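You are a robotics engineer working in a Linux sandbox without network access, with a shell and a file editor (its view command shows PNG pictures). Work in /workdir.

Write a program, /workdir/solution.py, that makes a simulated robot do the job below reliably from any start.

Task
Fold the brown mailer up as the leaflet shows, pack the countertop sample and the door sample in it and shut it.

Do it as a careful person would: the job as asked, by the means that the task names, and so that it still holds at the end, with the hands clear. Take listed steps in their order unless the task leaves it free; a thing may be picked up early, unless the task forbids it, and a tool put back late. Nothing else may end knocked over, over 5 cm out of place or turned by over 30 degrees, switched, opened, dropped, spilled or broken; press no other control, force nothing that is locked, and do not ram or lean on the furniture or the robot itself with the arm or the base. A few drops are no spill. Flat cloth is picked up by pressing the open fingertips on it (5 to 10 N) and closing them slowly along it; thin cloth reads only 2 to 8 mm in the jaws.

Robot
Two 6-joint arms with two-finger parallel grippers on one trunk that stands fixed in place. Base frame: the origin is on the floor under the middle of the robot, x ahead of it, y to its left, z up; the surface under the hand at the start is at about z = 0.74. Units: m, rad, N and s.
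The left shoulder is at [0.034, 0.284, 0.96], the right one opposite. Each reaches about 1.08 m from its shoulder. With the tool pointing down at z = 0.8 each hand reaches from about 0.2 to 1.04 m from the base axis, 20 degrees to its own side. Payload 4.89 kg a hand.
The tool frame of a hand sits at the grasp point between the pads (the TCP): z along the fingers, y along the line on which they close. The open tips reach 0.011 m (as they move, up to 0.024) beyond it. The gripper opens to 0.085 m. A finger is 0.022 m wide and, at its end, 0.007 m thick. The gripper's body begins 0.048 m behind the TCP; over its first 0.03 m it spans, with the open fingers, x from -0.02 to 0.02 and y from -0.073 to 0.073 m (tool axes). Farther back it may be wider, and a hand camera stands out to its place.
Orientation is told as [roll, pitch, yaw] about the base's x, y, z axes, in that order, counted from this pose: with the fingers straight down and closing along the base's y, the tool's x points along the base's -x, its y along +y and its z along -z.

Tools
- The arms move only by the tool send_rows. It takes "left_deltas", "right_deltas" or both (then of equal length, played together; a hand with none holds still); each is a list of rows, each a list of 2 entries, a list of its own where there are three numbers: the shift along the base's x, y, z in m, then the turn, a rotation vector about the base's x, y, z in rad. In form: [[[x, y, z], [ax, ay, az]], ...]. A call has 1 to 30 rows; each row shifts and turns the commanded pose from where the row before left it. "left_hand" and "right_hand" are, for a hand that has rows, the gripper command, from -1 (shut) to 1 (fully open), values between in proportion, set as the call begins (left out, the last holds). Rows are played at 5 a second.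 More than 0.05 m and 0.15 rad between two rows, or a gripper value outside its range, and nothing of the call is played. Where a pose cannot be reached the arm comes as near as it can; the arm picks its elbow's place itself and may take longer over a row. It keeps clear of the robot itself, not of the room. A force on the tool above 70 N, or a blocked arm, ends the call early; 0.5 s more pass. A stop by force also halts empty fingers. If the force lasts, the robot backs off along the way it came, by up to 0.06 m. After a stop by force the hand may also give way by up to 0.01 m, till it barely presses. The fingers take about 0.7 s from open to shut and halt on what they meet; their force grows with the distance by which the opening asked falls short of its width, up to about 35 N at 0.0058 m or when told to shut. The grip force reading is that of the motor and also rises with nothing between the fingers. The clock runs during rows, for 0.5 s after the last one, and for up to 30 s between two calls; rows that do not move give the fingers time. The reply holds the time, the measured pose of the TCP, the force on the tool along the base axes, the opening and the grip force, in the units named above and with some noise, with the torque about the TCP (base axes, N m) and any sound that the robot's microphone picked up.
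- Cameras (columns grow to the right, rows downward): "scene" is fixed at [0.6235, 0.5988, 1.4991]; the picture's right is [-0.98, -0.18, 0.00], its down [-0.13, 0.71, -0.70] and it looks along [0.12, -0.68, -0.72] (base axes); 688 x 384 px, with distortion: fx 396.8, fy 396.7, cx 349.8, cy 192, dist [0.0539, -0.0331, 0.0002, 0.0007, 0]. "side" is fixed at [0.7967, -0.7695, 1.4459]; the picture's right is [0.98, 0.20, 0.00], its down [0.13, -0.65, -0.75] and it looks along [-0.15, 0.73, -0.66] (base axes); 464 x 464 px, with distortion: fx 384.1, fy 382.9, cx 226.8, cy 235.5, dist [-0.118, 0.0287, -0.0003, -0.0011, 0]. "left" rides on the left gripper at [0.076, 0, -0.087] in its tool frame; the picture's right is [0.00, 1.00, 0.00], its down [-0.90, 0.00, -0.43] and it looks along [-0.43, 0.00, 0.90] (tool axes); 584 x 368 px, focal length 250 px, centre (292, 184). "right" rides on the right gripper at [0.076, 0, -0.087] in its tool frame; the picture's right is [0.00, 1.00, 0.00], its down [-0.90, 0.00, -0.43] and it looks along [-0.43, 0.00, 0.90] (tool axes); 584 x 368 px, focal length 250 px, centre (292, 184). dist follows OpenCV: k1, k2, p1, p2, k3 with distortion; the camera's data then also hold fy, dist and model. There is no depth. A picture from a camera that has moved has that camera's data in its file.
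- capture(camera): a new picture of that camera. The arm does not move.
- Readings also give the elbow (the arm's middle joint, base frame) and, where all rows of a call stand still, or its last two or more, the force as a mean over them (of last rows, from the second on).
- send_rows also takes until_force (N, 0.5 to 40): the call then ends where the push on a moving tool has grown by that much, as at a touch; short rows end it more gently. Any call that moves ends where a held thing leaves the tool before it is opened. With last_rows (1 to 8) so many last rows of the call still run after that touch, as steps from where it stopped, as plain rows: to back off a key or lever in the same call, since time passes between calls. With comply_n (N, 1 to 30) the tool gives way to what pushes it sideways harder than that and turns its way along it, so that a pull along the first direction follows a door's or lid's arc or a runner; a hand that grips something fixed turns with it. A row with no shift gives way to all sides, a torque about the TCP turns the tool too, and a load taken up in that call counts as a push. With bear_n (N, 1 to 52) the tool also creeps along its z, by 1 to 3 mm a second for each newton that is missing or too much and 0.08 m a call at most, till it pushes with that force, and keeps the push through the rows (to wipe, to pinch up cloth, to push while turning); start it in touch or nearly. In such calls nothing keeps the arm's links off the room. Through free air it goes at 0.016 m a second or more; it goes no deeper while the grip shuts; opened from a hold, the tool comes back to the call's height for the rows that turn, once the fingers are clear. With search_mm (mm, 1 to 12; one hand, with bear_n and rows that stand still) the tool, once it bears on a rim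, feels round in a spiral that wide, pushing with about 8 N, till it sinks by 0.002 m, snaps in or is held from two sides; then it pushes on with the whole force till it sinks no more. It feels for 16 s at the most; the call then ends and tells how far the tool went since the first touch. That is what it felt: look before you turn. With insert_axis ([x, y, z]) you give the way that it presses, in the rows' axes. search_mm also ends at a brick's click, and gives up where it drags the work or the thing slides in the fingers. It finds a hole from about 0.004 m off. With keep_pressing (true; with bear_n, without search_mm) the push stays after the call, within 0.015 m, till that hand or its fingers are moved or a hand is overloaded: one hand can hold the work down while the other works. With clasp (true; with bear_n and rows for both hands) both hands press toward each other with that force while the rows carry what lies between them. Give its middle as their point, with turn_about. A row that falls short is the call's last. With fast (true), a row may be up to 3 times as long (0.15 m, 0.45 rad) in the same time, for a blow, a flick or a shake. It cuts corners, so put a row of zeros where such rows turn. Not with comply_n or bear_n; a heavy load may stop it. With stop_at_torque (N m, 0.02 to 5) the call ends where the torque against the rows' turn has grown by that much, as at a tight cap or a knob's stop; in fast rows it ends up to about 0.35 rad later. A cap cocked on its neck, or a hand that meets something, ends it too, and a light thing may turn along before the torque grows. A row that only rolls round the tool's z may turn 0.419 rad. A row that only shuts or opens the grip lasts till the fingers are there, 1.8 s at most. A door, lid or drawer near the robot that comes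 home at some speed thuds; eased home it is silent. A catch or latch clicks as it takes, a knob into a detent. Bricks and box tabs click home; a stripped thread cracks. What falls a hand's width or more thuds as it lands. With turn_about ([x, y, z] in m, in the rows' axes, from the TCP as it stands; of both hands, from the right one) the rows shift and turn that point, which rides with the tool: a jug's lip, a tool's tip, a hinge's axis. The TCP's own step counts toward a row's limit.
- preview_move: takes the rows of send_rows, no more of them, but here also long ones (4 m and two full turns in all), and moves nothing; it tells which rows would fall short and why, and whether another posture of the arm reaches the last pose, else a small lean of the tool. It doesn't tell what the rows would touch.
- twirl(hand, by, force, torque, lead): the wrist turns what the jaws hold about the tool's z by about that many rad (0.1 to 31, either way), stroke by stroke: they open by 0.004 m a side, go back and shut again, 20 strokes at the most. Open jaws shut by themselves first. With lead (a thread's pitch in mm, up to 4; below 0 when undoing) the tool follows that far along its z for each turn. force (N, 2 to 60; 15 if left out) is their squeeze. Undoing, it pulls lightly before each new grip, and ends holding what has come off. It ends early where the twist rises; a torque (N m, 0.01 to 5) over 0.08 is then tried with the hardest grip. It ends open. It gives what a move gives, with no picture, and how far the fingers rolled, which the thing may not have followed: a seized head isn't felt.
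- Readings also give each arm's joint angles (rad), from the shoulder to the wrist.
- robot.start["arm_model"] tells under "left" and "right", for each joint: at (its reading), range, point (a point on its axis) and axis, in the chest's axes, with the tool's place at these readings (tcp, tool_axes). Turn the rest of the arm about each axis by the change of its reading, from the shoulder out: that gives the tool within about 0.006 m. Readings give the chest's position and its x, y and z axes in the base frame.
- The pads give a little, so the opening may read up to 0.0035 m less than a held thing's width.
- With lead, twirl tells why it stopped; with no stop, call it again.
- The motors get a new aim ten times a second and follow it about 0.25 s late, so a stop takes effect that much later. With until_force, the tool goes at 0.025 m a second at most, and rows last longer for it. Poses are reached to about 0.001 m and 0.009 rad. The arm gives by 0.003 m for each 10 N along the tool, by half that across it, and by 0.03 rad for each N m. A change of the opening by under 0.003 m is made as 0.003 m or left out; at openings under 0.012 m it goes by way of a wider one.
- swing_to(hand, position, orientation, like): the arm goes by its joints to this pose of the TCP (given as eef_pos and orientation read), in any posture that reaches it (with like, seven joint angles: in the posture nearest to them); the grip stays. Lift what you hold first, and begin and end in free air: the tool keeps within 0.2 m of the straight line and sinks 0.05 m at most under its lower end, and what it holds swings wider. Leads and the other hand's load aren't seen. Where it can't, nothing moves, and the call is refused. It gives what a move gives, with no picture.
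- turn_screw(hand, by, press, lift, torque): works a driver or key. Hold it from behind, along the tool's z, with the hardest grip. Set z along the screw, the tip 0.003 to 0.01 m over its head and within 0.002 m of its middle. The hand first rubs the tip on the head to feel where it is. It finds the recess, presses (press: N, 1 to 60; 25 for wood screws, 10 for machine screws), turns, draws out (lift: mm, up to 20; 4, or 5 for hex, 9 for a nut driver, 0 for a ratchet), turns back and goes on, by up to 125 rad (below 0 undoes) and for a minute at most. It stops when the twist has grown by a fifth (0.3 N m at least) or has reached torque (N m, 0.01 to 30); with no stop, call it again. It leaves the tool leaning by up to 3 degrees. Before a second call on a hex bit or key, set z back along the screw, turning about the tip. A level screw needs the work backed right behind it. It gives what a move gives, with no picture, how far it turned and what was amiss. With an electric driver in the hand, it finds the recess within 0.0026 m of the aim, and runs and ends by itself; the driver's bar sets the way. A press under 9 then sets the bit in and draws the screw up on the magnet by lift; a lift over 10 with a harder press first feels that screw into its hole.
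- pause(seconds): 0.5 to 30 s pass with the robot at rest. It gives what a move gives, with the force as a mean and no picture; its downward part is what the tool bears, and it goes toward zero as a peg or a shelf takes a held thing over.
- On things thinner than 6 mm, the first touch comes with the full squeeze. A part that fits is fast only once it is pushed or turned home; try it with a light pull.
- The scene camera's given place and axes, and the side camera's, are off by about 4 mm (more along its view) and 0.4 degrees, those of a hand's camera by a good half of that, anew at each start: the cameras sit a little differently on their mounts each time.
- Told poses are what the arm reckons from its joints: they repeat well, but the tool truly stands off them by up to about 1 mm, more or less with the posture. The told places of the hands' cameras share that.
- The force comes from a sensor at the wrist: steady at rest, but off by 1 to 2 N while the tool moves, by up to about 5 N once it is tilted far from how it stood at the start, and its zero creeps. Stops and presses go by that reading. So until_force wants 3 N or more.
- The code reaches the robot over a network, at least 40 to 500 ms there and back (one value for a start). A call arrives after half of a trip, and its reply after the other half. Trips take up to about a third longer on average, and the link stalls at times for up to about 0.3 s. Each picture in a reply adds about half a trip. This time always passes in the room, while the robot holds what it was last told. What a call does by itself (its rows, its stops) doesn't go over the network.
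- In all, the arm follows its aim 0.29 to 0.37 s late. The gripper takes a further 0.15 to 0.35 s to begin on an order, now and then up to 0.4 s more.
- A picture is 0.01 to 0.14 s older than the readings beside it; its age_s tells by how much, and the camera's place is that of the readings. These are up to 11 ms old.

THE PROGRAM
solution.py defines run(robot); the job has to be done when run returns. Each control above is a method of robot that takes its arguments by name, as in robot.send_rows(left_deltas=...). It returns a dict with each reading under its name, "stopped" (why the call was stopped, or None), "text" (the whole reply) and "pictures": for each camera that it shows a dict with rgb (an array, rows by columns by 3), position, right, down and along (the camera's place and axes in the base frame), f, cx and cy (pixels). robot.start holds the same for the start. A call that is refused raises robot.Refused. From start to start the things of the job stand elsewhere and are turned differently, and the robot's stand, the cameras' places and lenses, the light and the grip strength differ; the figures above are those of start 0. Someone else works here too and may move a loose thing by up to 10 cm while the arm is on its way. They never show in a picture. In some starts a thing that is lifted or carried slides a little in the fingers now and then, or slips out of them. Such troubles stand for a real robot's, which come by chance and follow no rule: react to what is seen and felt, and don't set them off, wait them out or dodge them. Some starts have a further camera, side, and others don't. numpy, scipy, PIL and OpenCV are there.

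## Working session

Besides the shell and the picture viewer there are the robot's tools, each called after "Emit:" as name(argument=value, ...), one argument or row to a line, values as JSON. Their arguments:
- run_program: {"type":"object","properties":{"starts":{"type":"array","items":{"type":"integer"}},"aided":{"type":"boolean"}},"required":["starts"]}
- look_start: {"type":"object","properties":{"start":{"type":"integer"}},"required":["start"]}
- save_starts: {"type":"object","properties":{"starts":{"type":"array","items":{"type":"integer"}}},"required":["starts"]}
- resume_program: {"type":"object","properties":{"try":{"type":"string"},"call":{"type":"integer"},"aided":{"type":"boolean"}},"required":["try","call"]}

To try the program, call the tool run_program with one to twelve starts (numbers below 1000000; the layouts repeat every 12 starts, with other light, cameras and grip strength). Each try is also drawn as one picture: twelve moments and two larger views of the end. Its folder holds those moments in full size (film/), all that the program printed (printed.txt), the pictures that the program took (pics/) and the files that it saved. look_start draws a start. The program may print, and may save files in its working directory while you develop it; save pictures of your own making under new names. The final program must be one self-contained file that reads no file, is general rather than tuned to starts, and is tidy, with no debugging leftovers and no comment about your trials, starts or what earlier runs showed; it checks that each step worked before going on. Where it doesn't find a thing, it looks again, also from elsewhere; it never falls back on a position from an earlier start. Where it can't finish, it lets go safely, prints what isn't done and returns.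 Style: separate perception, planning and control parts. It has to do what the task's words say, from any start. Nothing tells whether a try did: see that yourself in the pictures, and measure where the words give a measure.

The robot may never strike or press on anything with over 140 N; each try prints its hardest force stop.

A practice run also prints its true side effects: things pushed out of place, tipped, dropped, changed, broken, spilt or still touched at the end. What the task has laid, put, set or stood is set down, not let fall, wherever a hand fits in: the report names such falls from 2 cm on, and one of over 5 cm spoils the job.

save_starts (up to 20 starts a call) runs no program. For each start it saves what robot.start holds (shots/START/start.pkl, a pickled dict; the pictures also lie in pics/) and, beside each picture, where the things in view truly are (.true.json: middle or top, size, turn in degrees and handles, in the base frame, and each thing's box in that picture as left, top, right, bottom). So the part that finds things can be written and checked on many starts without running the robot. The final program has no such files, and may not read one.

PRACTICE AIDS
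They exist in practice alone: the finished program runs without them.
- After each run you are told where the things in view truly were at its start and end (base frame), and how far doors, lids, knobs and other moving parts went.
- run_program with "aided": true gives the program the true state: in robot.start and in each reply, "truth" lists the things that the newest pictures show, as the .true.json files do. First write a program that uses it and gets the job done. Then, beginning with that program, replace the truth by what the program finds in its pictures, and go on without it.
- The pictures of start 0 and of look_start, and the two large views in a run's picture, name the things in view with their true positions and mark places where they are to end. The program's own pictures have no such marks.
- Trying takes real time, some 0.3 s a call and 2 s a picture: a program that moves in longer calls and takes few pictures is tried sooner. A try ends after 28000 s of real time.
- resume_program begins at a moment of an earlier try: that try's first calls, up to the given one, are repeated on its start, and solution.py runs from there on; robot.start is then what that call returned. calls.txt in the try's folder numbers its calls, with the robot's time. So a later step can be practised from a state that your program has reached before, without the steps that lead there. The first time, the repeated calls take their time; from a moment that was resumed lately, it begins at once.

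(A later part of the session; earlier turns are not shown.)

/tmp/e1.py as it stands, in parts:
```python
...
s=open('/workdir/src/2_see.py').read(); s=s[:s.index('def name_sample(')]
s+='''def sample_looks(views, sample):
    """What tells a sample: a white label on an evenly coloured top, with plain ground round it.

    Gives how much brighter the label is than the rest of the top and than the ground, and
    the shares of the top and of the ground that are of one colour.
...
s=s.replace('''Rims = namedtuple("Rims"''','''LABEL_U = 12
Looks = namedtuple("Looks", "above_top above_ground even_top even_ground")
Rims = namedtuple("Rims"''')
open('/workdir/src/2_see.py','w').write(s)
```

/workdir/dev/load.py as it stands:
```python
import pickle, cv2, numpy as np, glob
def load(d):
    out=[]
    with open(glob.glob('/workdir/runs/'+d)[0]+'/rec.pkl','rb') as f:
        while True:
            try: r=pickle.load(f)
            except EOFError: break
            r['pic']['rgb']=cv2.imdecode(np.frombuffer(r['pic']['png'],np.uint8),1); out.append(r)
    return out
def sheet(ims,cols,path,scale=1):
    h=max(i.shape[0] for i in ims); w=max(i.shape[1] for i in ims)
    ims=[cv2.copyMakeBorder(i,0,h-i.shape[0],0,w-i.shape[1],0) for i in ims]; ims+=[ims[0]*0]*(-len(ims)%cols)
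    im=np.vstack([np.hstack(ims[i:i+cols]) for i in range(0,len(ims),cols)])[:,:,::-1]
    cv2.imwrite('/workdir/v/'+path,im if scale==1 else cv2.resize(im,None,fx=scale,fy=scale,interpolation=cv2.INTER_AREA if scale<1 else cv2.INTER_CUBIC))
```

Emit:
run_program(
  starts=[1209,1213,1216,1223],
)

```text
start 1209: the program ran to its end; ended at 554 s after 315 calls; force stops 0; side effects: none; picture: runs/051_start1209/film.png
truly, at the start (base frame, m): brown mailer middle [0.673, 0.078, 0.741], turned -111.0 degrees; countertop sample middle [0.686, -0.335, 0.749], turned -99.0 degrees; brown mailer inside top [0.677, 0.077, 0.743], turned -111.0 degrees; door sample middle [0.839, -0.309, 0.749], turned 146.0 degrees; brown mailer front wall middle [0.586, 0.112, 0.741], turned to 0.0 degrees (shut 90.0, open 0.0); brown mailer left front ear middle [0.63, 0.226, 0.741], turned to -0.0 degrees (shut 90.0, open 0.0); brown mailer right front ear middle [0.543, -0.003, 0.741], turned to -0.0 degrees (shut 90.0, open 0.0); brown mailer left outer wall middle [0.72, 0.201, 0.741], turned to 0.0 degrees (shut 90.0, open 0.0); filter bowl middle [0.69, -0.6, 0.846], turned -90.0 degrees; brown mailer left wall top middle [0.732, 0.234, 0.741], turned to 0.0 degrees (shut 90.0, open 0.0); brown mailer right inner wall middle [0.602, -0.111, 0.741], turned to 0.0 degrees (shut 90.0, open 0.0); white insert cup middle [0.595, 0.41, 0.773], turned -92.0 degrees; brown mailer left inner wall middle [0.745, 0.267, 0.741], turned to 0.0 degrees (shut 90.0, open 0.0); brown mailer right outer wall middle [0.627, -0.044, 0.741], turned to 0.0 degrees (shut 90.0, open 0.0); brown mailer right wall top middle [0.614, -0.078, 0.741], turned to 0.0 degrees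 (shut 90.0, open 0.0); teal insert cup middle [0.682, 0.41, 0.773], turned -84.0 degrees
truly, at the end (base frame, m): brown mailer middle [0.651, -0.013, 0.741], turned -90.0 degrees; countertop sample middle [0.686, -0.335, 0.749], turned -99.0 degrees; brown mailer inside top [0.655, -0.013, 0.743], turned -90.0 degrees; door sample middle [0.839, -0.309, 0.749], turned 146.0 degrees; brown mailer left lid wing middle [0.713, 0.098, 0.867], turned to 1.2 degrees (shut 90.0, open 0.0); brown mailer right lid wing middle [0.714, -0.124, 0.867], turned to -0.0 degrees (shut 90.0, open 0.0); brown mailer tuck flap middle [0.713, -0.013, 0.955], turned to 0.9 degrees (shut 90.0, open 0.0); brown mailer right wall top middle [0.651, -0.108, 0.806], turned to 92.9 degrees (shut 90.0, open 0.0); brown mailer left wall top middle [0.651, 0.082, 0.806], turned to 92.5 degrees (shut 90.0, open 0.0); brown mailer lid middle [0.713, -0.013, 0.866], turned to 0.5 degrees (shut 90.0, open 0.0); brown mailer right front ear middle [0.617, -0.108, 0.773], turned to 89.5 degrees (shut 90.0, open 0.0); brown mailer left front ear middle [0.616, 0.082, 0.773], turned to 89.5 degrees (shut 90.0, open 0.0); brown mailer right outer wall middle [0.651, -0.112, 0.774], turned to 89.6 degrees (shut 90.0, open 0.0); brown mailer left outer wall middle [0.651, 0.085, 0.774], turned to 89.6 degrees (shut 90.0, open 0.0); brown mailer right inner wall middle [0.651, -0.105, 0.774], turned to 86.5 degrees (shut 90.0, open 0.0); brown mailer left inner wall middle [0.651, 0.078, 0.774], turned to 86.8 degrees (shut 90.0, open 0.0)
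truly, parts that move: brown mailer front wall turns from 90 (shut) to 0 (open) degrees: 0 at the start, -1.3 to 151.6 on the way, 89.7 at the end; brown mailer left front ear turns from 90 (shut) to 0 (open) degrees: -0 at the start, -36 to 171.9 on the way, 89.5 at the end; brown mailer right front ear turns from 90 (shut) to 0 (open) degrees: -0 at the start, -36 to 167.7 on the way, 89.5 at the end; brown mailer left outer wall turns from 90 (shut) to 0 (open) degrees: 0 at the start, -0.1 to 90.4 on the way, 89.6 at the end; brown mailer left wall top turns from 90 (shut) to 0 (open) degrees: 0 at the start, -1 to 99 on the way, 92.5 at the end; brown mailer right inner wall turns from 90 (shut) to 0 (open) degrees: 0 at the start, 0 to 108.3 on the way, 86.5 at the end; brown mailer left inner wall turns from 90 (shut) to 0 (open) degrees: 0 at the start, 0 to 110.2 on the way, 86.8 at the end; brown mailer right outer wall turns from 90 (shut) to 0 (open) degrees: 0 at the start, 0 to 90.4 on the way, 89.6 at the end
pack the countertop sample: a finger came down on something
pack the countertop sample: a finger came down on something
pack the countertop sample: a finger came down on something
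pack the countertop sample: a finger came down on something
pack the countertop sample: a finger came down on something
Stopped: could not pack the countertop sample.
Not done: pack the samples; shut the lid.

start 1213: the program ran to its end; ended at 704 s after 385 calls; force stops 0; side effects: none; picture: runs/051_start1213/film.png
truly, at the start (base frame, m): brown mailer middle [0.735, 0.235, 0.741], turned 47.0 degrees; countertop sample middle [0.719, -0.032, 0.749], turned 104.0 degrees; brown mailer inside top [0.732, 0.238, 0.743], turned 47.0 degrees; door sample middle [0.925, -0.031, 0.749], turned 76.0 degrees; brown mailer back wall middle [0.666, 0.299, 0.741], turned to -0.0 degrees (shut 90.0, open 0.0); brown mailer right back ear middle [0.751, 0.388, 0.741], turned to 0.0 degrees (shut 90.0, open 0.0); brown mailer right lid wing middle [0.674, 0.444, 0.741], turned to 0.0 degrees (shut 90.0, open 0.0); brown mailer lid middle [0.599, 0.362, 0.741], turned to -0.0 degrees (shut 90.0, open 0.0); brown mailer right outer wall middle [0.824, 0.331, 0.741], turned to 0.0 degrees (shut 90.0, open 0.0); brown mailer tuck flap middle [0.534, 0.423, 0.741], turned to -0.0 degrees (shut 90.0, open 0.0); brown mailer right wall top middle [0.849, 0.357, 0.741], turned to 0.0 degrees (shut 90.0, open 0.0); brown mailer left lid wing middle [0.522, 0.281, 0.741], turned to 0.0 degrees (shut 90.0, open 0.0); brown mailer left back ear middle [0.584, 0.209, 0.741], turned to 0.0 degrees (shut 90.0, open 0.0); brown mailer right inner wall middle [0.873, 0.383, 0.741], turned to 0.0 degrees (shut 90.0, open 0.0); white insert cup middle [0.645, 0.61, 0.773], turned -92.0 degrees; teal insert cup middle [0.732, 0.61, 0.773], turned -84.0 degrees
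truly, at the end (base frame, m): brown mailer middle [0.666, 0.16, 0.741], turned -90.0 degrees; countertop sample middle [0.666, 0.219, 0.752], turned -2.0 degrees; brown mailer inside top [0.67, 0.16, 0.743], turned -90.0 degrees; door sample middle [0.664, 0.137, 0.752], turned 0.0 degrees; brown mailer left wall top middle [0.667, 0.255, 0.806], turned to 93.1 degrees (shut 90.0, open 0.0); brown mailer right wall top middle [0.666, 0.065, 0.806], turned to 91.9 degrees (shut 90.0, open 0.0); brown mailer left front ear middle [0.632, 0.255, 0.773], turned to 89.5 degrees (shut 90.0, open 0.0); brown mailer right front ear middle [0.632, 0.065, 0.773], turned to 89.5 degrees (shut 90.0, open 0.0); brown mailer left lid wing middle [0.667, 0.248, 0.78], turned to 89.1 degrees (shut 90.0, open 0.0); brown mailer right lid wing middle [0.667, 0.073, 0.78], turned to 89.1 degrees (shut 90.0, open 0.0); brown mailer left outer wall middle [0.667, 0.259, 0.774], turned to 89.6 degrees (shut 90.0, open 0.0); brown mailer right outer wall middle [0.666, 0.062, 0.774], turned to 89.6 degrees (shut 90.0, open 0.0); brown mailer left inner wall middle [0.667, 0.252, 0.774], turned to 86.2 degrees (shut 90.0, open 0.0); brown mailer right inner wall middle [0.666, 0.069, 0.774], turned to 87.5 degrees (shut 90.0, open 0.0); brown mailer lid middle [0.667, 0.16, 0.804], turned to 91.1 degrees (shut 90.0, open 0.0); brown mailer left back ear middle [0.7, 0.255, 0.772], turned to 89.6 degrees (shut 90.0, open 0.0)
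truly, parts that move: brown mailer back wall turns from 90 (shut) to 0 (open) degrees: -0 at the start, -1.1 to 160.9 on the way, 91.1 at the end; brown mailer right back ear turns from 90 (shut) to 0 (open) degrees: 0 at the start, -68.9 to 167.2 on the way, 89.6 at the end; brown mailer right lid wing turns from 90 (shut) to 0 (open) degrees: 0 at the start, -1.8 to 92.3 on the way, 89.1 at the end; brown mailer lid turns from 90 (shut) to 0 (open) degrees: -0 at the start, -1 to 91.1 on the way, 91.1 at the end; brown mailer right outer wall turns from 90 (shut) to 0 (open) degrees: 0 at the start, 0 to 90.4 on the way, 89.6 at the end; brown mailer tuck flap turns from 90 (shut) to 0 (open) degrees: -0 at the start, -0 to 119.7 on the way, 88.5 at the end; brown mailer right wall top turns from 90 (shut) to 0 (open) degrees: 0 at the start, -0.8 to 99.8 on the way, 91.9 at the end; brown mailer left lid wing turns from 90 (shut) to 0 (open) degrees: 0 at the start, -0.2 to 92 on the way, 89.1 at the end
The mailer is folded, packed and shut.

start 1216: the program ran to its end; ended at 689 s after 394 calls; force stops 0; side effects: none; picture: runs/051_start1216/film.png
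truly, at the start (base frame, m): brown mailer middle [0.658, 0.079, 0.741], turned -69.0 degrees; countertop sample middle [0.627, -0.24, 0.749], turned 39.0 degrees; brown mailer inside top [0.661, 0.08, 0.743], turned -69.0 degrees; door sample middle [0.844, -0.152, 0.749], turned -127.0 degrees; brown mailer left outer wall middle [0.611, 0.201, 0.741], turned to 0.0 degrees (shut 90.0, open 0.0); brown mailer left wall top middle [0.599, 0.235, 0.741], turned to 0.0 degrees (shut 90.0, open 0.0); brown mailer left inner wall middle [0.586, 0.268, 0.741], turned to 0.0 degrees (shut 90.0, open 0.0); brown mailer left front ear middle [0.528, 0.16, 0.741], turned to -0.0 degrees (shut 90.0, open 0.0); brown mailer left back ear middle [0.701, 0.226, 0.741], turned to 0.0 degrees (shut 90.0, open 0.0); filter bowl middle [0.69, -0.5, 0.846], turned -90.0 degrees; brown mailer front wall middle [0.57, 0.045, 0.741], turned to 0.0 degrees (shut 90.0, open 0.0); brown mailer back wall middle [0.746, 0.112, 0.741], turned to -0.0 degrees (shut 90.0, open 0.0); brown mailer left lid wing middle [0.794, 0.249, 0.741], turned to 0.0 degrees (shut 90.0, open 0.0); brown mailer lid middle [0.832, 0.144, 0.741], turned to -0.0 degrees (shut 90.0, open 0.0); brown mailer right front ear middle [0.614, -0.069, 0.741], turned to -0.0 degrees (shut 90.0, open 0.0); brown mailer right outer wall middle [0.704, -0.044, 0.741], turned to 0.0 degrees (shut 90.0, open 0.0)
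truly, at the end (base frame, m): brown mailer middle [0.657, 0.058, 0.741], turned -89.0 degrees; countertop sample middle [0.647, 0.117, 0.752], turned 2.0 degrees; brown mailer inside top [0.661, 0.058, 0.743], turned -89.0 degrees; door sample middle [0.659, 0.035, 0.752], turned -179.0 degrees; brown mailer left wall top middle [0.656, 0.153, 0.806], turned to 93.6 degrees (shut 90.0, open 0.0); brown mailer right wall top middle [0.659, -0.037, 0.806], turned to 93.4 degrees (shut 90.0, open 0.0); brown mailer left lid wing middle [0.653, 0.145, 0.79], turned to 88.9 degrees (shut 90.0, open 0.0); brown mailer right lid wing middle [0.656, -0.029, 0.79], turned to 88.9 degrees (shut 90.0, open 0.0); brown mailer left front ear middle [0.621, 0.153, 0.773], turned to 89.5 degrees (shut 90.0, open 0.0); brown mailer right front ear middle [0.625, -0.038, 0.773], turned to 89.5 degrees (shut 90.0, open 0.0); brown mailer lid middle [0.658, 0.058, 0.814], turned to 82.0 degrees (shut 90.0, open 0.0); brown mailer left outer wall middle [0.656, 0.157, 0.774], turned to 89.6 degrees (shut 90.0, open 0.0); brown mailer left inner wall middle [0.656, 0.149, 0.774], turned to 85.8 degrees (shut 90.0, open 0.0); brown mailer right outer wall middle [0.659, -0.04, 0.774], turned to 89.6 degrees (shut 90.0, open 0.0); brown mailer right inner wall middle [0.659, -0.033, 0.774], turned to 86.0 degrees (shut 90.0, open 0.0); brown mailer tuck flap middle [0.599, 0.057, 0.792], turned to 96.7 degrees (shut 90.0, open 0.0)
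truly, parts that move: brown mailer left outer wall turns from 90 (shut) to 0 (open) degrees: 0 at the start, -0.1 to 90.4 on the way, 89.6 at the end; brown mailer left wall top turns from 90 (shut) to 0 (open) degrees: 0 at the start, -0.9 to 99.3 on the way, 93.6 at the end; brown mailer left inner wall turns from 90 (shut) to 0 (open) degrees: 0 at the start, 0 to 108.9 on the way, 85.8 at the end; brown mailer left front ear turns from 90 (shut) to 0 (open) degrees: -0 at the start, -36.7 to 172 on the way, 89.5 at the end; brown mailer left back ear turns from 90 (shut) to 0 (open) degrees: 0 at the start, -60.5 to 168.6 on the way, 89.6 at the end; brown mailer front wall turns from 90 (shut) to 0 (open) degrees: 0 at the start, -1.6 to 151.8 on the way, 89.5 at the end; brown mailer back wall turns from 90 (shut) to 0 (open) degrees: -0 at the start, -1.2 to 158.5 on the way, 91.1 at the end; brown mailer left lid wing turns from 90 (shut) to 0 (open) degrees: 0 at the start, 0 to 91.9 on the way, 88.9 at the end
lay the blank out: a finger came down on something
pack the door sample: the sample has slipped out of the fingers
Stopped: could not shut the lid.
Not done: shut the lid.

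start 1223: the program ran to its end; ended at 603 s after 357 calls; force stops 0; side effects: none; picture: runs/051_start1223/film.png
truly, at the start (base frame, m): brown mailer middle [0.634, 0.04, 0.741], turned -104.0 degrees; countertop sample middle [0.724, -0.299, 0.749], turned -53.0 degrees; brown mailer inside top [0.637, 0.04, 0.743], turned -104.0 degrees; door sample middle [0.805, -0.187, 0.749], turned 177.0 degrees; brown mailer left front ear middle [0.574, 0.182, 0.741], turned to -0.0 degrees (shut 90.0, open 0.0); brown mailer left outer wall middle [0.666, 0.168, 0.741], turned to 0.0 degrees (shut 90.0, open 0.0); brown mailer left wall top middle [0.674, 0.202, 0.741], turned to 0.0 degrees (shut 90.0, open 0.0); brown mailer left inner wall middle [0.683, 0.237, 0.741], turned to 0.0 degrees (shut 90.0, open 0.0); brown mailer front wall middle [0.543, 0.063, 0.741], turned to 0.0 degrees (shut 90.0, open 0.0); brown mailer left back ear middle [0.753, 0.137, 0.741], turned to 0.0 degrees (shut 90.0, open 0.0); brown mailer right inner wall middle [0.584, -0.156, 0.741], turned to 0.0 degrees (shut 90.0, open 0.0); brown mailer back wall middle [0.725, 0.017, 0.741], turned to -0.0 degrees (shut 90.0, open 0.0); brown mailer right wall top middle [0.593, -0.121, 0.741], turned to 0.0 degrees (shut 90.0, open 0.0); white insert cup middle [0.595, 0.41, 0.773], turned -92.0 degrees; brown mailer right outer wall middle [0.601, -0.087, 0.741], turned to 0.0 degrees (shut 90.0, open 0.0); teal insert cup middle [0.682, 0.41, 0.773], turned -84.0 degrees
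truly, at the end (base frame, m): brown mailer middle [0.654, -0.011, 0.741], turned -89.0 degrees; countertop sample middle [0.654, 0.048, 0.752], turned 1.0 degrees; brown mailer inside top [0.658, -0.011, 0.743], turned -89.0 degrees; door sample middle [0.652, -0.034, 0.752], turned -180.0 degrees; brown mailer left wall top middle [0.653, 0.084, 0.806], turned to 91.8 degrees (shut 90.0, open 0.0); brown mailer right wall top middle [0.655, -0.107, 0.806], turned to 91.8 degrees (shut 90.0, open 0.0); brown mailer right front ear middle [0.62, -0.107, 0.773], turned to 89.5 degrees (shut 90.0, open 0.0); brown mailer left front ear middle [0.618, 0.083, 0.773], turned to 89.5 degrees (shut 90.0, open 0.0); brown mailer left lid wing middle [0.653, 0.076, 0.78], turned to 89.0 degrees (shut 90.0, open 0.0); brown mailer right lid wing middle [0.655, -0.099, 0.78], turned to 88.8 degrees (shut 90.0, open 0.0); brown mailer left outer wall middle [0.653, 0.087, 0.774], turned to 89.6 degrees (shut 90.0, open 0.0); brown mailer right outer wall middle [0.655, -0.11, 0.774], turned to 89.6 degrees (shut 90.0, open 0.0); brown mailer left inner wall middle [0.653, 0.08, 0.774], turned to 87.6 degrees (shut 90.0, open 0.0); brown mailer right inner wall middle [0.655, -0.103, 0.774], turned to 87.8 degrees (shut 90.0, open 0.0); brown mailer lid middle [0.654, -0.011, 0.804], turned to 91.2 degrees (shut 90.0, open 0.0); brown mailer left back ear middle [0.686, 0.084, 0.772], turned to 89.6 degrees (shut 90.0, open 0.0)
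truly, parts that move: brown mailer left front ear turns from 90 (shut) to 0 (open) degrees: -0 at the start, -34.2 to 172 on the way, 89.5 at the end; brown mailer left outer wall turns from 90 (shut) to 0 (open) degrees: 0 at the start, -0.1 to 90.4 on the way, 89.6 at the end; brown mailer left wall top turns from 90 (shut) to 0 (open) degrees: 0 at the start, -0.9 to 98.5 on the way, 91.8 at the end; brown mailer left inner wall turns from 90 (shut) to 0 (open) degrees: 0 at the start, 0 to 110.6 on the way, 87.6 at the end; brown mailer front wall turns from 90 (shut) to 0 (open) degrees: 0 at the start, -1.5 to 151.2 on the way, 89.3 at the end; brown mailer left back ear turns from 90 (shut) to 0 (open) degrees: 0 at the start, -57.4 to 166.4 on the way, 89.6 at the end; brown mailer right inner wall turns from 90 (shut) to 0 (open) degrees: 0 at the start, 0 to 111.3 on the way, 87.8 at the end; brown mailer back wall turns from 90 (shut) to 0 (open) degrees: -0 at the start, -1 to 157.7 on the way, 91.1 at the end
The mailer is folded, packed and shut.
```

```bash
cd /workdir; ls runs/051_start1209 runs/051_start1209/pics | tr '\n' ' ' | cut -c1-1500; echo; sed -n '268,286p' runs/051_start1209/calls.txt | cut -c1-260; cat dev/sh.py
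```

```text
runs/051_start1209: calls.txt film film.png pics printed.txt solution.py  runs/051_start1209/pics: 000_left.json 000_left.png 000_right.json 000_right.png 000_scene.json 000_scene.png 000_side.json 000_side.png 002_left.json 002_left.png 003_right.json 003_right.png 012_left.json 012_left.png 013_right.json 013_right.png 016_left.json 016_left.png 017_right.json 017_right.png 020_left.json 020_left.png 021_right.json 021_right.png 032_left.json 032_left.png 033_right.json 033_right.png 045_left.json 045_left.png 046_right.json 046_right.png 065_left.json 065_left.png 066_right.json 066_right.png 084_left.json 084_left.png 085_right.json 085_right.png 108_left.json 108_left.png 110_right.json 110_right.png 131_left.json 131_left.png 132_right.json 132_right.png 152_left.json 152_left.png 153_right.json 153_right.png 172_left.json 172_left.png 173_right.json 173_right.png 188_left.json 188_left.png 189_right.json 189_right.png 220_left.json 220_left.png 221_right.json 221_right.png 254_left.json 254_left.png 255_right.json 255_right.png 265_left.json 265_left.png 266_right.json 266_right.png 269_right.json 269_right.png 279_left.json 279_left.png 280_right.json 280_right.png 282_left.json 282_left.png 283_right.json 283_right.png 285_left.json 285_left.png 286_right.json 286_right.png 289_right.json 289_right.png 299_left.json 299_left.png 300_right.json 300_right.png 302_left.json 302_left.png 303_right.json 303_right.png 305_left.json 305_left.png 306_right.json 306_right.png

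268 492.8 s send_rows
269 494.2 s send_rows
270 495.9 s send_rows
271 496.8 s send_rows
272 498.0 s send_rows
273 501.2 s send_rows
274 501.5 s capture
275 501.8 s capture
276 503.9 s send_rows
277 504.1 s capture
278 504.5 s capture
279 506.7 s send_rows
280 506.9 s capture
281 507.2 s capture
282 509.1 s send_rows
283 513.3 s send_rows
284 513.6 s capture
285 514.9 s send_rows
286 516.1 s send_rows
import sys; sys.path.insert(0,'/workdir/dev')
from load import *
ims=[]
for a in sys.argv[2:]:
    d,cs=a.split(':'); R=load(d)
    for c in cs.split(','):
        r=min(R,key=lambda r:abs(r['call']-int(c))); im=r['pic']['rgb'].copy(); cv2.putText(im,'%s %d %s'%(d,r['call'],r['tag']),(3,14),0,0.5,(255,0,0),1); ims.append(im)
sheet(ims,int(sys.argv[1]),'s.png')
```

```bash
cd /workdir && cat > dev/pp.py <<'E'
import sys,glob,cv2,numpy as np
# pp.py COLS SCALE run:num,num ...  -> v/s.png from pics/
cols,sc=int(sys.argv[1]),float(sys.argv[2]); ims=[]
for a in sys.argv[3:]:
    d,cs=a.split(':')
    for c in cs.split(','):
        for f in sorted(glob.glob('/workdir/runs/%s/pics/%s_*.png'%(d,c))):
            im=cv2.resize(cv2.imread(f),None,fx=sc,fy=sc,interpolation=cv2.INTER_AREA); cv2.putText(im,f.split('/')[-1],(3,14),0,0.5,(0,0,255),1); ims.append(im)
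while len(ims)%cols: ims.append(ims[0]*0)
cv2.imwrite('/workdir/v/s.png',np.vstack([np.hstack(ims[i:i+cols]) for i in range(0,len(ims),cols)]))
E
python3 dev/pp.py 2 0.9 051_start1209:266,269,280,289; ls runs/051_start1216/pics | grep png | tail -32 | tr '\n' ' '
```

```text
293_right.png 296_right.png 304_left.png 305_right.png 312_left.png 313_right.png 316_right.png 322_right.png 330_left.png 331_right.png 333_left.png 334_right.png 336_left.png 337_right.png 340_right.png 346_right.png 350_right.png 353_right.png 360_left.png 361_right.png 363_left.png 364_right.png 378_left.png 379_right.png 411_left.png 412_right.png 421_left.png 422_right.png 430_left.png 431_right.png 439_left.png 440_right.png 
```

View /workdir/v/s.png

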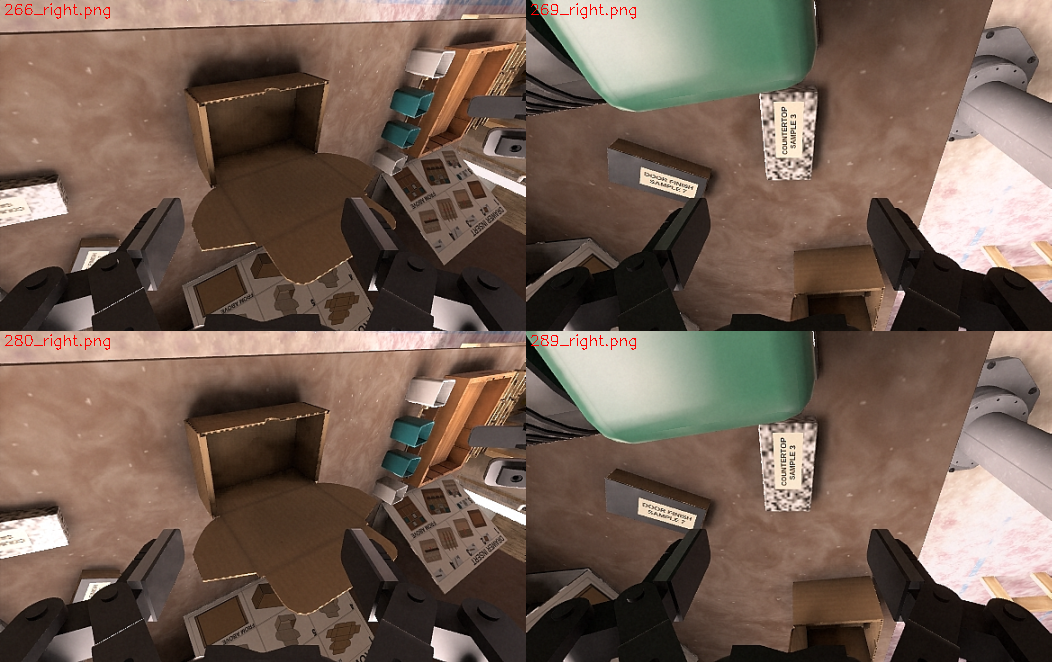

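```bash
cd /workdir && sed -n '/^def table_grid/,/^def [a-z_]*sample/p' src/2_see.py | head -150; python3 dev/pp.py 3 0.7 051_start1216:296,305,313,331,340,346,350,353,361
```

```text
def table_grid(frame, z=0.0, u=(-300, 700), v=(-900, 900), cell=CELL):
    us, vs = np.meshgrid(np.arange(*u, cell), np.arange(*v, cell), indexing="ij")
    return frame.world(np.dstack([us, vs, np.full_like(us, z)]))


def stamp(shape, polygons, origin, cell=CELL):
    """Mask of (u, v) polygons on a grid whose first cell lies at origin."""
    mask = np.zeros(shape, np.uint8)
    for polygon in polygons:
        corners = (np.asarray(polygon)[:, :2] - origin)[:, ::-1] / cell
        cv2.fillPoly(mask, [np.round(corners * 16).astype(np.int32)], 1, shift=4)
    return mask > 0


def best_matches(evidence, polygons, turns, rim, cell, count):
    """Cells and turns at which polygons cover high evidence with low evidence round them."""
    half = int((max(np.linalg.norm(p, axis=1).max() for p in polygons) + rim) / cell) + 1
    scores = []
    for turn in turns:
        inside = stamp((2 * half + 1,) * 2, [p @ rz(turn)[:2, :2].T for p in polygons],
                       -half * cell, cell)
        ring = ~inside & (ndimage.distance_transform_edt(~inside) * cell <= rim)
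        kernel = (inside / inside.sum() - ring / ring.sum()).astype(np.float32)
        scores.append(cv2.filter2D(evidence.astype(np.float32), -1, kernel, borderType=cv2.BORDER_CONSTANT))
    top, turn = np.max(scores, 0), np.argmax(scores, 0)
    peaks = np.argwhere(top == ndimage.maximum_filter(top, 21))
    peaks = sorted(map(tuple, peaks), key=lambda peak: -top[peak])[:count]
    return [(peak, turns[turn[peak]]) for peak in peaks]


class Plates:
    """Flat convex plates of one thickness, with points along their rims."""

    def __init__(self, outlines, thickness, spacing):
        self.thickness, self.sides = thickness, []
        owners, points, outward = [], [], []
        for k, outline in enumerate(outlines):
            runs = np.roll(outline, -1, 0) - outline
            normals = unit(runs[:, ::-1] * (1, -1))
            normals *= np.sign(((outline - outline.mean(0)) * normals).sum(1, keepdims=True))
            self.sides.append((normals, (outline * normals).sum(1)))
            for corner, run, normal in zip(outline, runs, normals):
                count = int(np.linalg.norm(run) / spacing)
                for share in np.arange(1, count) / max(count, 1):
                    owners.append(k)
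                    points.append([*(corner + run * share), thickness / 2])
                    outward.append([*normal, 0])
        self.owners, self.points, self.outward = map(np.array, (owners, points, outward))

    def placed(self, placements):
        """Rim points, their outward directions and their plates' normals in the room."""
        R = np.array([R for R, _ in placements])[self.owners]
        t = np.array([t for _, t in placements])[self.owners]
        return (np.einsum("nij,nj->ni", R, self.points) + t,
                np.einsum("nij,nj->ni", R, self.outward), R[:, :, 2])

    def distances(self, placements, eye, rays):
        """How far each ray from the eye runs till it meets each plate; inf for a miss."""
        lengths = np.full((len(placements), len(rays)), np.inf)
        for k, ((R, t), (normals, offsets)) in enumerate(zip(placements, self.sides)):
            start, along = (eye - t) @ R, rays @ R
            length = (self.thickness / 2 - start[2]) / (along[:, 2] + 1e-9)
            met = start[:2] + along[:, :2] * length[:, None]
            hit = (length > 0) & (met @ normals.T <= offsets + 0.7).all(1)
            lengths[k, hit] = length[hit]
        return lengths

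    def gaps(self, placements, points):
        """Rough distance from each point to the nearest plate."""
        gaps = []
        for (R, t), (normals, offsets) in zip(placements, self.sides):
            flat = (points - t) @ R
            beyond = (flat[:, :2] @ normals.T - offsets).max(1)
            above = np.abs(flat[:, 2] - self.thickness / 2) - self.thickness / 2
            gaps.append(np.hypot(np.maximum(beyond, 0), np.maximum(above, 0)))
        return np.min(gaps, 0)


MAILER_PLATES = Plates([panel.outline for panel in PANELS.values()], CARD, 6)
SAMPLE_OUTLINE = np.array([(-1, -1), (1, -1), (1, 1), (-1, 1)]) * SAMPLE[:2] / 2
# The countertop sample is grey all over; of the door sample only the top face is.
SAMPLE_PLATES = {"countertop sample": Plates([SAMPLE_OUTLINE], SAMPLE[2], 3),
                 "door sample": Plates([SAMPLE_OUTLINE], 1.0, 3)}
LABEL_U = 12
Looks = namedtuple("Looks", "above_top above_ground even_top even_ground")
Rims = namedtuple("Rims", "index face pixels normals outer")


def visible_rims(view, plates, placements):
    """The rim points that the view should show, and which of them border the background."""
    points, outward, normals = plates.placed(placements)
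    eye = view.camera().p
    rays, ranges = unit(points - eye), np.linalg.norm(points - eye, axis=1)
    away = unit(np.cross(rays, np.cross(outward, normals)))
    away *= np.sign((away * outward).sum(1, keepdims=True) + 1e-9)
    face = np.sign((away * normals).sum(1)) * plates.thickness / 2
    edge = points + normals * face[:, None]
    own = np.arange(len(placements))[:, None] == plates.owners
    before = np.where(own, np.inf, plates.distances(placements, eye, unit(edge - away * 2 - eye)))
    beside = np.where(own, np.inf, plates.distances(placements, eye, unit(edge + away * 4 - eye)))
    behind, neighbour = beside.min(0), beside.argmin(0)
    slant = np.abs((np.array([R[:, 2] for R, _ in placements])[neighbour] * normals).sum(1))
    seamless = (slant > cos(35)) & (behind < ranges + 25)
    shown = (before.min(0) > ranges - 6) & (behind > ranges - 6) & ~seamless
    pixels = view.project(edge)
    tangents = unit(view.project(edge + np.cross(outward, normals)) - pixels + 1e-9)
    across = tangents[:, ::-1] * (1, -1)
    across *= np.sign((across * (view.project(edge + away) - pixels)).sum(1, keepdims=True))
    index = np.flatnonzero(shown & (view.read(view.usable, pixels[None])[0] > 0.99))
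    return Rims(index, face[index], pixels[index], across[index], np.isinf(behind[index]))


def edge_strength(view, rims, offsets, hue):
    """How much of an edge lies at each offset along the rims' normals.

    Toward the background the colour must also change as hue says: it weighs the two chroma
    channels such that the thing's own side is the higher one.
    """
    lines = rims.pixels[:, None] + rims.normals[:, None] * offsets[:, None]
    tangents = rims.normals[:, None, ::-1] * (1, -1)

    def step(image, gap):
        ahead, behind = (np.mean([view.read(image, lines + rims.normals[:, None] * way * gap + tangents * k)
                                  for k in (-1.5, 0, 1.5)], 0) for way in (1, -1))
        return behind - ahead, (behind + ahead) / 2

    change, level = step(view.rgb, 0.8)
    contrast = np.linalg.norm(change, axis=2) / (np.linalg.norm(level, axis=2).mean(1, keepdims=True) + 20)
    tint = np.clip(step(view.chroma, 2.0)[0] @ hue / 0.15, 0, 1.5)
    strength = np.sqrt(contrast / 0.15) * np.where(rims.outer[:, None], tint, 0.8)
    return strength * (view.read(view.usable, lines) > 0.99)


def find_edges(view, rims, reach, hue):
    """For each rim point the offset of the likeliest edge within reach, and a weight for it."""
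    offsets = np.arange(-reach, reach + 0.1, 0.5)
    strength = edge_strength(view, rims, offsets, hue)
    best = (strength * (1 - 0.35 * (offsets / reach) ** 2))[:, 1:-1].argmax(1) + 1
    before, peak, after = (strength[np.arange(len(best)), best + k] for k in (-1, 0, 1))
    shift = np.clip((after - before) / (2 * np.maximum(2 * peak - before - after, 1e-6)), -1, 1)
    return offsets[best] + 0.5 * shift, np.clip((peak - 0.3) / 0.5, 0, 1)


def fit_plates(views, plates, arrange, start, spread, hue, reaches):
    """Tune values till the plates placed by arrange(values) lie on the pictures' edges.

    spread tells how far each value is expected to lie from start.  The support is, for each
    plate, the count of rim points with an edge on them and the count of those in view.
    """
    values = vec(*start)
```

View /workdir/v/s.png

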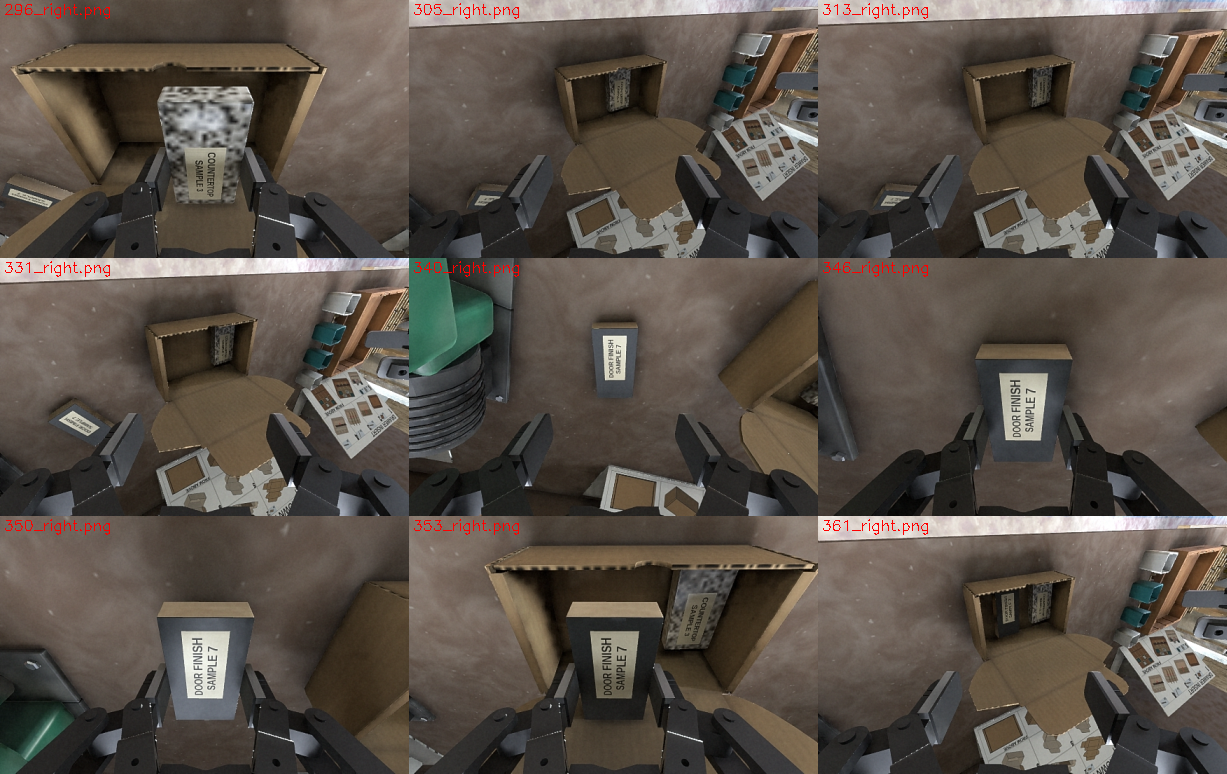

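```bash
cd /workdir && ls runs/051_start1216/pics | grep png | grep -E "^2[5-9]" | tr '\n' ' '; python3 dev/pp.py 2 0.8 "051_start1216:28[0-9],293,296"; sed -n '/^def map_table/,$p' src/2_see.py
```

```text
268_left.png 269_right.png 279_left.png 280_right.png 283_right.png 289_right.png 293_right.png 296_right.png def map_table(views, frame, blank, samples, touch):
    """The table with the blank and the samples thought away."""
    loose = footprint(frame, outlines_of(blank), 12)
    for sample in samples:
        loose |= footprint(frame, [outline_of(sample)], 10)
    on_table = frame.local(table_grid(frame))[..., 0] > 12
    taken = ndimage.binary_opening(on_table & ~loose & ~bare_table(views, frame, blank), np.ones((3, 3)))
    return Table(frame, on_table & ~taken, ndimage.distance_transform_edt(~taken) * CELL, touch)


def refine_sample(views, name, guess, reaches=(8, 5, 3, 3)):
    """Fit a sample that lies flat near a guess; gives its frame and the share of rim found."""
    plates = SAMPLE_PLATES[name]
    lift = guess.origin[2] + SAMPLE[2] - plates.thickness
    fit = fit_plates(views, plates, lambda values: [(rz(values[2]), vec(*values[:2], lift))],
                     vec(*guess.origin[:2], guess.yaw), vec(8, 8, 8), GREY_HUE, reaches)
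    return Frame((*fit.values[:2], guess.origin[2]), fit.values[2]), share_supported(fit)


def sample_looks(views, sample):
    """What tells a sample: a white label on an evenly coloured top, with plain ground round it.

    Gives how much brighter the label is than the rest of the top and than the ground, and
    the shares of the top and of the ground that are of one colour.
    """
    def evenness(colours):
        return (np.linalg.norm(colours - np.median(colours, 0), axis=1) < 0.11).mean()

    grid = table_grid(sample, SAMPLE[2], (-74, 75), (-48, 49), 2)
    u, v = sample.local(grid)[..., 0], np.abs(sample.local(grid)[..., 1])
    top, ground = (np.abs(u) < 47) & (v < 23), (np.abs(u) > 61) | (v > 35)
    cues = []
    for view in views:
        (light, valid), (colour, _) = (view.from_above(image, grid) for image in (view.brightness, view.chroma))
        if valid[top].mean() > 0.6 and valid[ground].mean() > 0.2:
            either_way = []
            for along in (np.abs(u - LABEL_U), np.abs(u + LABEL_U)):
                white = np.percentile(light[valid & (along < 27) & (v < 11)], 60)
                rest = valid & top & ((along > 33) | (v > 17))
                either_way.append((white - np.median(light[rest]), white - np.median(light[valid & ground]),
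                                   evenness(colour[rest]), evenness(colour[valid & ground])))
            cues.append(max(either_way))
    return Looks(*np.median(cues or [(0, 0, 0, 0)], 0))


def sight_samples(views, frame, u, v, count):
    """Fits of either sample at the grey oblongs in a part of a frame's plane, the best first."""
    grid = table_grid(frame, SAMPLE[2], u, v)
    cues = []
    for view in views:
        cue = (view.chroma @ GREY_HUE).astype(np.float32)
        laid, valid = view.from_above(cue, grid)
        cues.append(np.clip(cue - np.median(laid[valid] if valid.any() else 0), 0, 0.2))
    evidence, _ = mean_from_above(views, cues, grid)
    sightings = []
    for cell, turn in best_matches(evidence, [SAMPLE_OUTLINE], range(-90, 90, 10), 16, CELL, count):
        for name in SAMPLE_PLATES:
            sample, share = refine_sample(views, name, Frame(grid[cell] - UP * SAMPLE[2], frame.yaw + turn))
            looks = sample_looks(views, sample)
            if share > 0.5 and looks.above_ground > 0.3:
                sightings.append((share + looks.even_ground, name, sample, looks))
    return [sighting[1:] for sighting in sorted(sightings, key=lambda sighting: -sighting[0])]


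def samples_on_table(views, edge, box, free=None):
    """The samples on the table, by name; where its free cells are known, only on those."""
    standing = [outline for outline in outlines_of(box) if outline[:, 2].max() > box.origin[2] + SAMPLE[2]]
    views, found = [view.masked(standing, False) for view in views], {}
    for name, sample, looks in sight_samples(views, edge, (0, 480), (-800, 800), 14):
        cells = footprint(edge, [outline_of(sample)])
        if (name == ("door sample" if looks.above_top > 0.38 else "countertop sample")
                and looks.even_top > 0.8 and looks.even_ground > 0.64
                and (free is None or (cells & free).sum() > 0.7 * cells.sum())):
            found.setdefault(name, sample)
    return found


def samples_inside(views, box):
    """The samples that lie flat on the box's floor; in its shade they are not told apart."""
    rim = box.world([(u * (HALF_U - 2), v * (HALF_V - 10), WALL) for u, v in ((-1, -1), (1, -1), (1, 1), (-1, 1))])
    floor, found = Frame(box.world((0, 0, CARD)), box.yaw), []
    for _, sample, looks in sight_samples([view.masked([rim], True) for view in views], floor,
                                          (-100, 100), (-130, 130), 6):
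        u, v, _ = np.abs(box.local(sample.origin))
        if (u < HALF_U - 20 and v < HALF_V - 25 and looks.even_top > 0.5
                and all(apart(sample, other) > 42 for other in found)):
            found.append(sample)
    return found


def gripped_offset(view, name, sample):
    """How far along its length a gripped sample, still lying, is off its supposed place."""
    plates = SAMPLE_PLATES[name]
    fit = max((fit_plates([view], plates,
                          lambda values: [(sample.axes, sample.world((values[0], 0, SAMPLE[2] - plates.thickness)))],
                          vec(shift), vec(10), GREY_HUE, (12, 8, 5, 4)) for shift in (0, -14, 14, -28, 28)),
              key=lambda fit: fit.support[0, 0] * (1 - abs(fit.values[0]) / 400))
    return fit.values[0]


def top_patterns(view, tool, poses):
    """The fine pattern where a held sample's top would be at each pose in the tool's frame."""
    detail = cv2.GaussianBlur(view.brightness, (0, 0), 3) - cv2.GaussianBlur(view.brightness, (0, 0), 9)
    top = block(np.arange(-44, 45, 2), np.arange(-20, 21, 2), (SAMPLE[2],))
    patterns = view.read(detail, view.project(np.array([top @ R.T + p for p, R in poses]) @ tool.R.T + tool.p))
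    return unit(patterns - patterns.mean(1, keepdims=True) + 1e-6)


def slip_of(view, tool, held, pattern):
    """How a held sample has slid, sunk and tipped since its top showed this pattern."""
    slips = block(np.arange(-24, 25, 2), np.arange(-12, 3, 3), np.arange(-24, 25, 4))
    likeness = top_patterns(view, tool, [slipped(held, slip) for slip in slips]) @ pattern
    # Glare may wipe the pattern out, so only a clearly better match counts as a slip.
    clear = likeness.max() > max(0.6, likeness[~slips.any(1)][0] + 0.25)
    return slips[likeness.argmax()] if clear else np.zeros(3)


def slipped(held, slip):
    return Pose(held.p + held.R @ vec(slip[0], 0, slip[1]), held.R @ ry(slip[2]))
```

View /workdir/v/s.png

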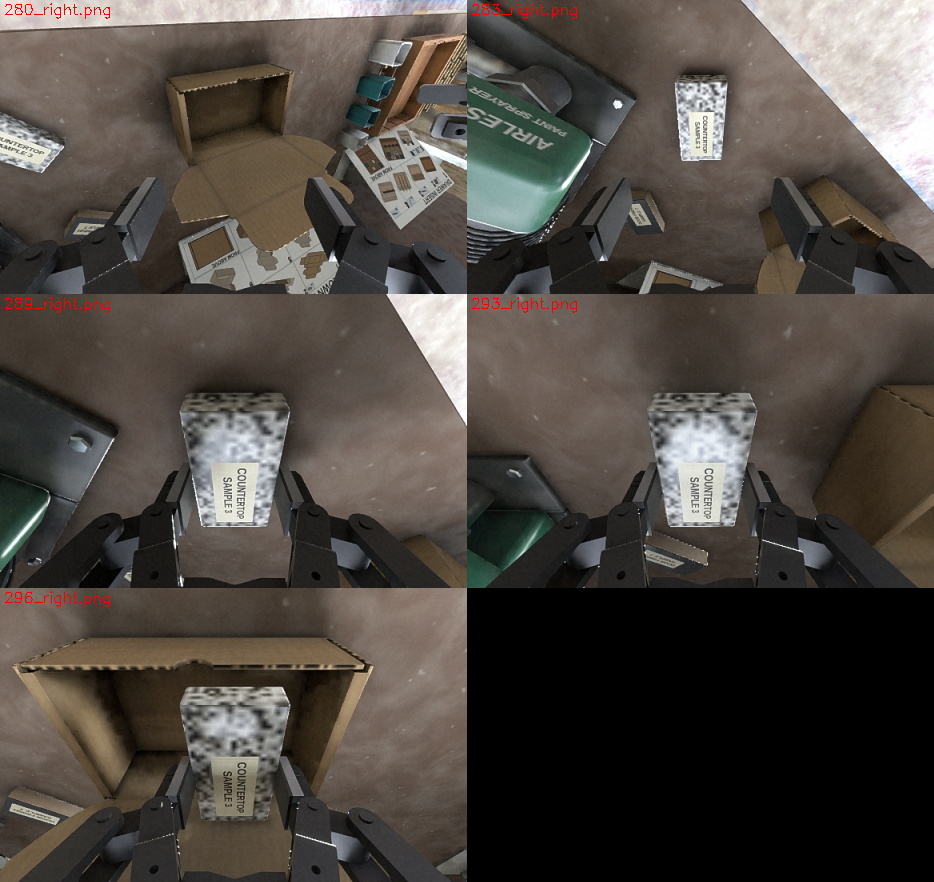

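```bash
cd /workdir && cat dev/load.py | head -40; cat dev/t13.py | head -30; sed -n '/^class View/,/^def table_grid/p' src/2_see.py | head -90; cat runs/051_start1216/pics/289_right.json | tr -d ' \n' | cut -c1-600
```

```text
import pickle, cv2, numpy as np, glob
def load(d):
    out=[]
    with open(glob.glob('/workdir/runs/'+d)[0]+'/rec.pkl','rb') as f:
        while True:
            try: r=pickle.load(f)
            except EOFError: break
            r['pic']['rgb']=cv2.imdecode(np.frombuffer(r['pic']['png'],np.uint8),1); out.append(r)
    return out
def sheet(ims,cols,path,scale=1):
    h=max(i.shape[0] for i in ims); w=max(i.shape[1] for i in ims)
    ims=[cv2.copyMakeBorder(i,0,h-i.shape[0],0,w-i.shape[1],0) for i in ims]; ims+=[ims[0]*0]*(-len(ims)%cols)
    im=np.vstack([np.hstack(ims[i:i+cols]) for i in range(0,len(ims),cols)])[:,:,::-1]
    cv2.imwrite('/workdir/v/'+path,im if scale==1 else cv2.resize(im,None,fx=scale,fy=scale,interpolation=cv2.INTER_AREA if scale<1 else cv2.INTER_CUBIC))
exec(open('/workdir/dev/sd.py').read())
def one(d):
    out=[]; ref=None; last=-99; rng=np.random.default_rng(1)
    for tag,rs in groups(d):
        if tag=='pick': ref=None
        if tag!='check_hold': continue
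        for r in rs:
            tool=Pose(*r['pose']); S=true_samples(r['truth']); n=min(S,key=lambda n:np.linalg.norm(S[n].origin-tool.p)); s=S[n]; tilt=r['truth'][n]['tilt']
            if ref is None:
                s=Frame(s.origin,s.yaw if (s.axes[:,0]@tool.R[:,0])<0 else s.yaw+180)
                errs=[gripped_offset(r['view'],n,Frame(s.world((-k,0,0)),s.yaw))-k for k in(0,9,-16,26)]; out.append(('grip',d,r['call'],n[:4],np.array(errs)))
                held=Pose((s.origin-tool.p)@tool.R,tool.R.T@s.axes); ref=(r['view'],tool)
            else:
                t0=time.time(); pat=top_patterns(*ref,[held])[0]; got=slip_of(r['view'],tool,held,pat); z=top_patterns(r['view'],tool,[held])[0]@pat
                sl=vec(rng.uniform(-15,15),rng.uniform(-8,0),rng.uniform(-12,12)); R=held.R@ry(-sl[2]); h2=Pose(held.p-R@vec(sl[0],0,sl[1]),R)
                out.append(('hold',d,r['call'],n[:4],np.r_[got,z,slip_of(r['view'],tool,h2,pat)-sl,(time.time()-t0)/2]))
    return out
if __name__=='__main__':
    R=sum(Pool(2).map(one,runs('039*','04*'),1),[])
    for k,lim in(('grip',lambda a:np.abs(a).max()>4),('hold',lambda a:a[:3].any() or np.abs(a[4:7]).max()>5)):
        A=np.array([r[4] for r in R if r[0]==k]); print(k,len(A)); print(np.percentile(np.abs(A),(0,5,50,95,100),axis=0))
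        for r in [r for r in R if r[0]==k and lim(r[4])][:14]: print(*r)
class View:
    """One picture, its camera and the colour cues drawn from it."""

    def __init__(self, picture, mount, tool=None, opening=FULL_OPENING):
        self.rgb = np.asarray(picture["rgb"], np.float32)
        self.told = Pose(vec(*picture["position"]) * 1000,
                         np.array([picture["right"], picture["down"], picture["along"]]).T)
        self.focal = vec(picture["f"], picture.get("fy", picture["f"]))
        self.centre = vec(picture["cx"], picture["cy"]) - 0.5
        self.radial = picture.get("dist", (0, 0))[:2]
        self.mount = mount
        red, green, blue = np.log(cv2.GaussianBlur(self.rgb, (0, 0), 1.0) + 6).transpose(2, 0, 1)
        self.chroma = np.dstack([red - green, green - blue])
        self.brightness = (red + green + blue) / 3
        self.usable = np.ones(self.rgb.shape[:2], np.float32)
        if tool is not None:
            for part in gripper_parts(opening):
                hull = cv2.convexHull(self.project(part @ tool.R.T + tool.p).astype(np.int32))
                cv2.fillConvexPoly(self.usable, hull, 0)
            self.usable = cv2.erode(self.usable, np.ones((15, 15), np.uint8))

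    def camera(self):
        """The told camera pose, corrected by how the camera sits on its mount."""
        tilt = Rotation.from_rotvec(self.mount[3:], degrees=True).as_matrix()
        return Pose(self.told.p + self.told.R @ self.mount[:3], self.told.R @ tilt)

    def project(self, points):
        place, axes = self.camera()
        seen = (points - place) @ axes
        flat = seen[..., :2] / np.maximum(seen[..., 2:], 1)
        r2 = np.minimum((flat ** 2).sum(-1, keepdims=True), 2)
        return flat * (1 + self.radial[0] * r2 + self.radial[1] * r2 ** 2) * self.focal + self.centre

    @staticmethod
    def read(image, pixels):
        """Image values at a two-dimensional array of pixel places; zero outside."""
        return cv2.remap(image, np.clip(pixels, -9, 9999).astype(np.float32), None, cv2.INTER_LINEAR)

    def masked(self, polygons, inside):
        """The same view, but only what shows inside, or else outside, of polygons in the room."""
        covered, part = np.zeros_like(self.usable), copy.copy(self)
        for polygon in polygons:
            cv2.fillConvexPoly(covered, self.project(polygon).astype(np.int32), 1)
        part.usable = self.usable * (covered if inside else 1 - cv2.dilate(covered, np.ones((5, 5))))
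        return part

    def from_above(self, image, grid):
        """An image laid onto a grid of points, and where that is valid."""
        pixels = self.project(grid)
        return self.read(image, pixels), self.read(self.usable, pixels) > 0.99


def table_grid(frame, z=0.0, u=(-300, 700), v=(-900, 900), cell=CELL):
{"position":[0.5546,-0.3013,0.8373],"right":[-0.6294,0.7772,0.0023],"down":[0.6093,0.4916,0.6221],"along":[0.4823,0.3928,-0.7829],"f":249.6,"cx":292.0,"cy":184.0,"age_s":0.043}
```

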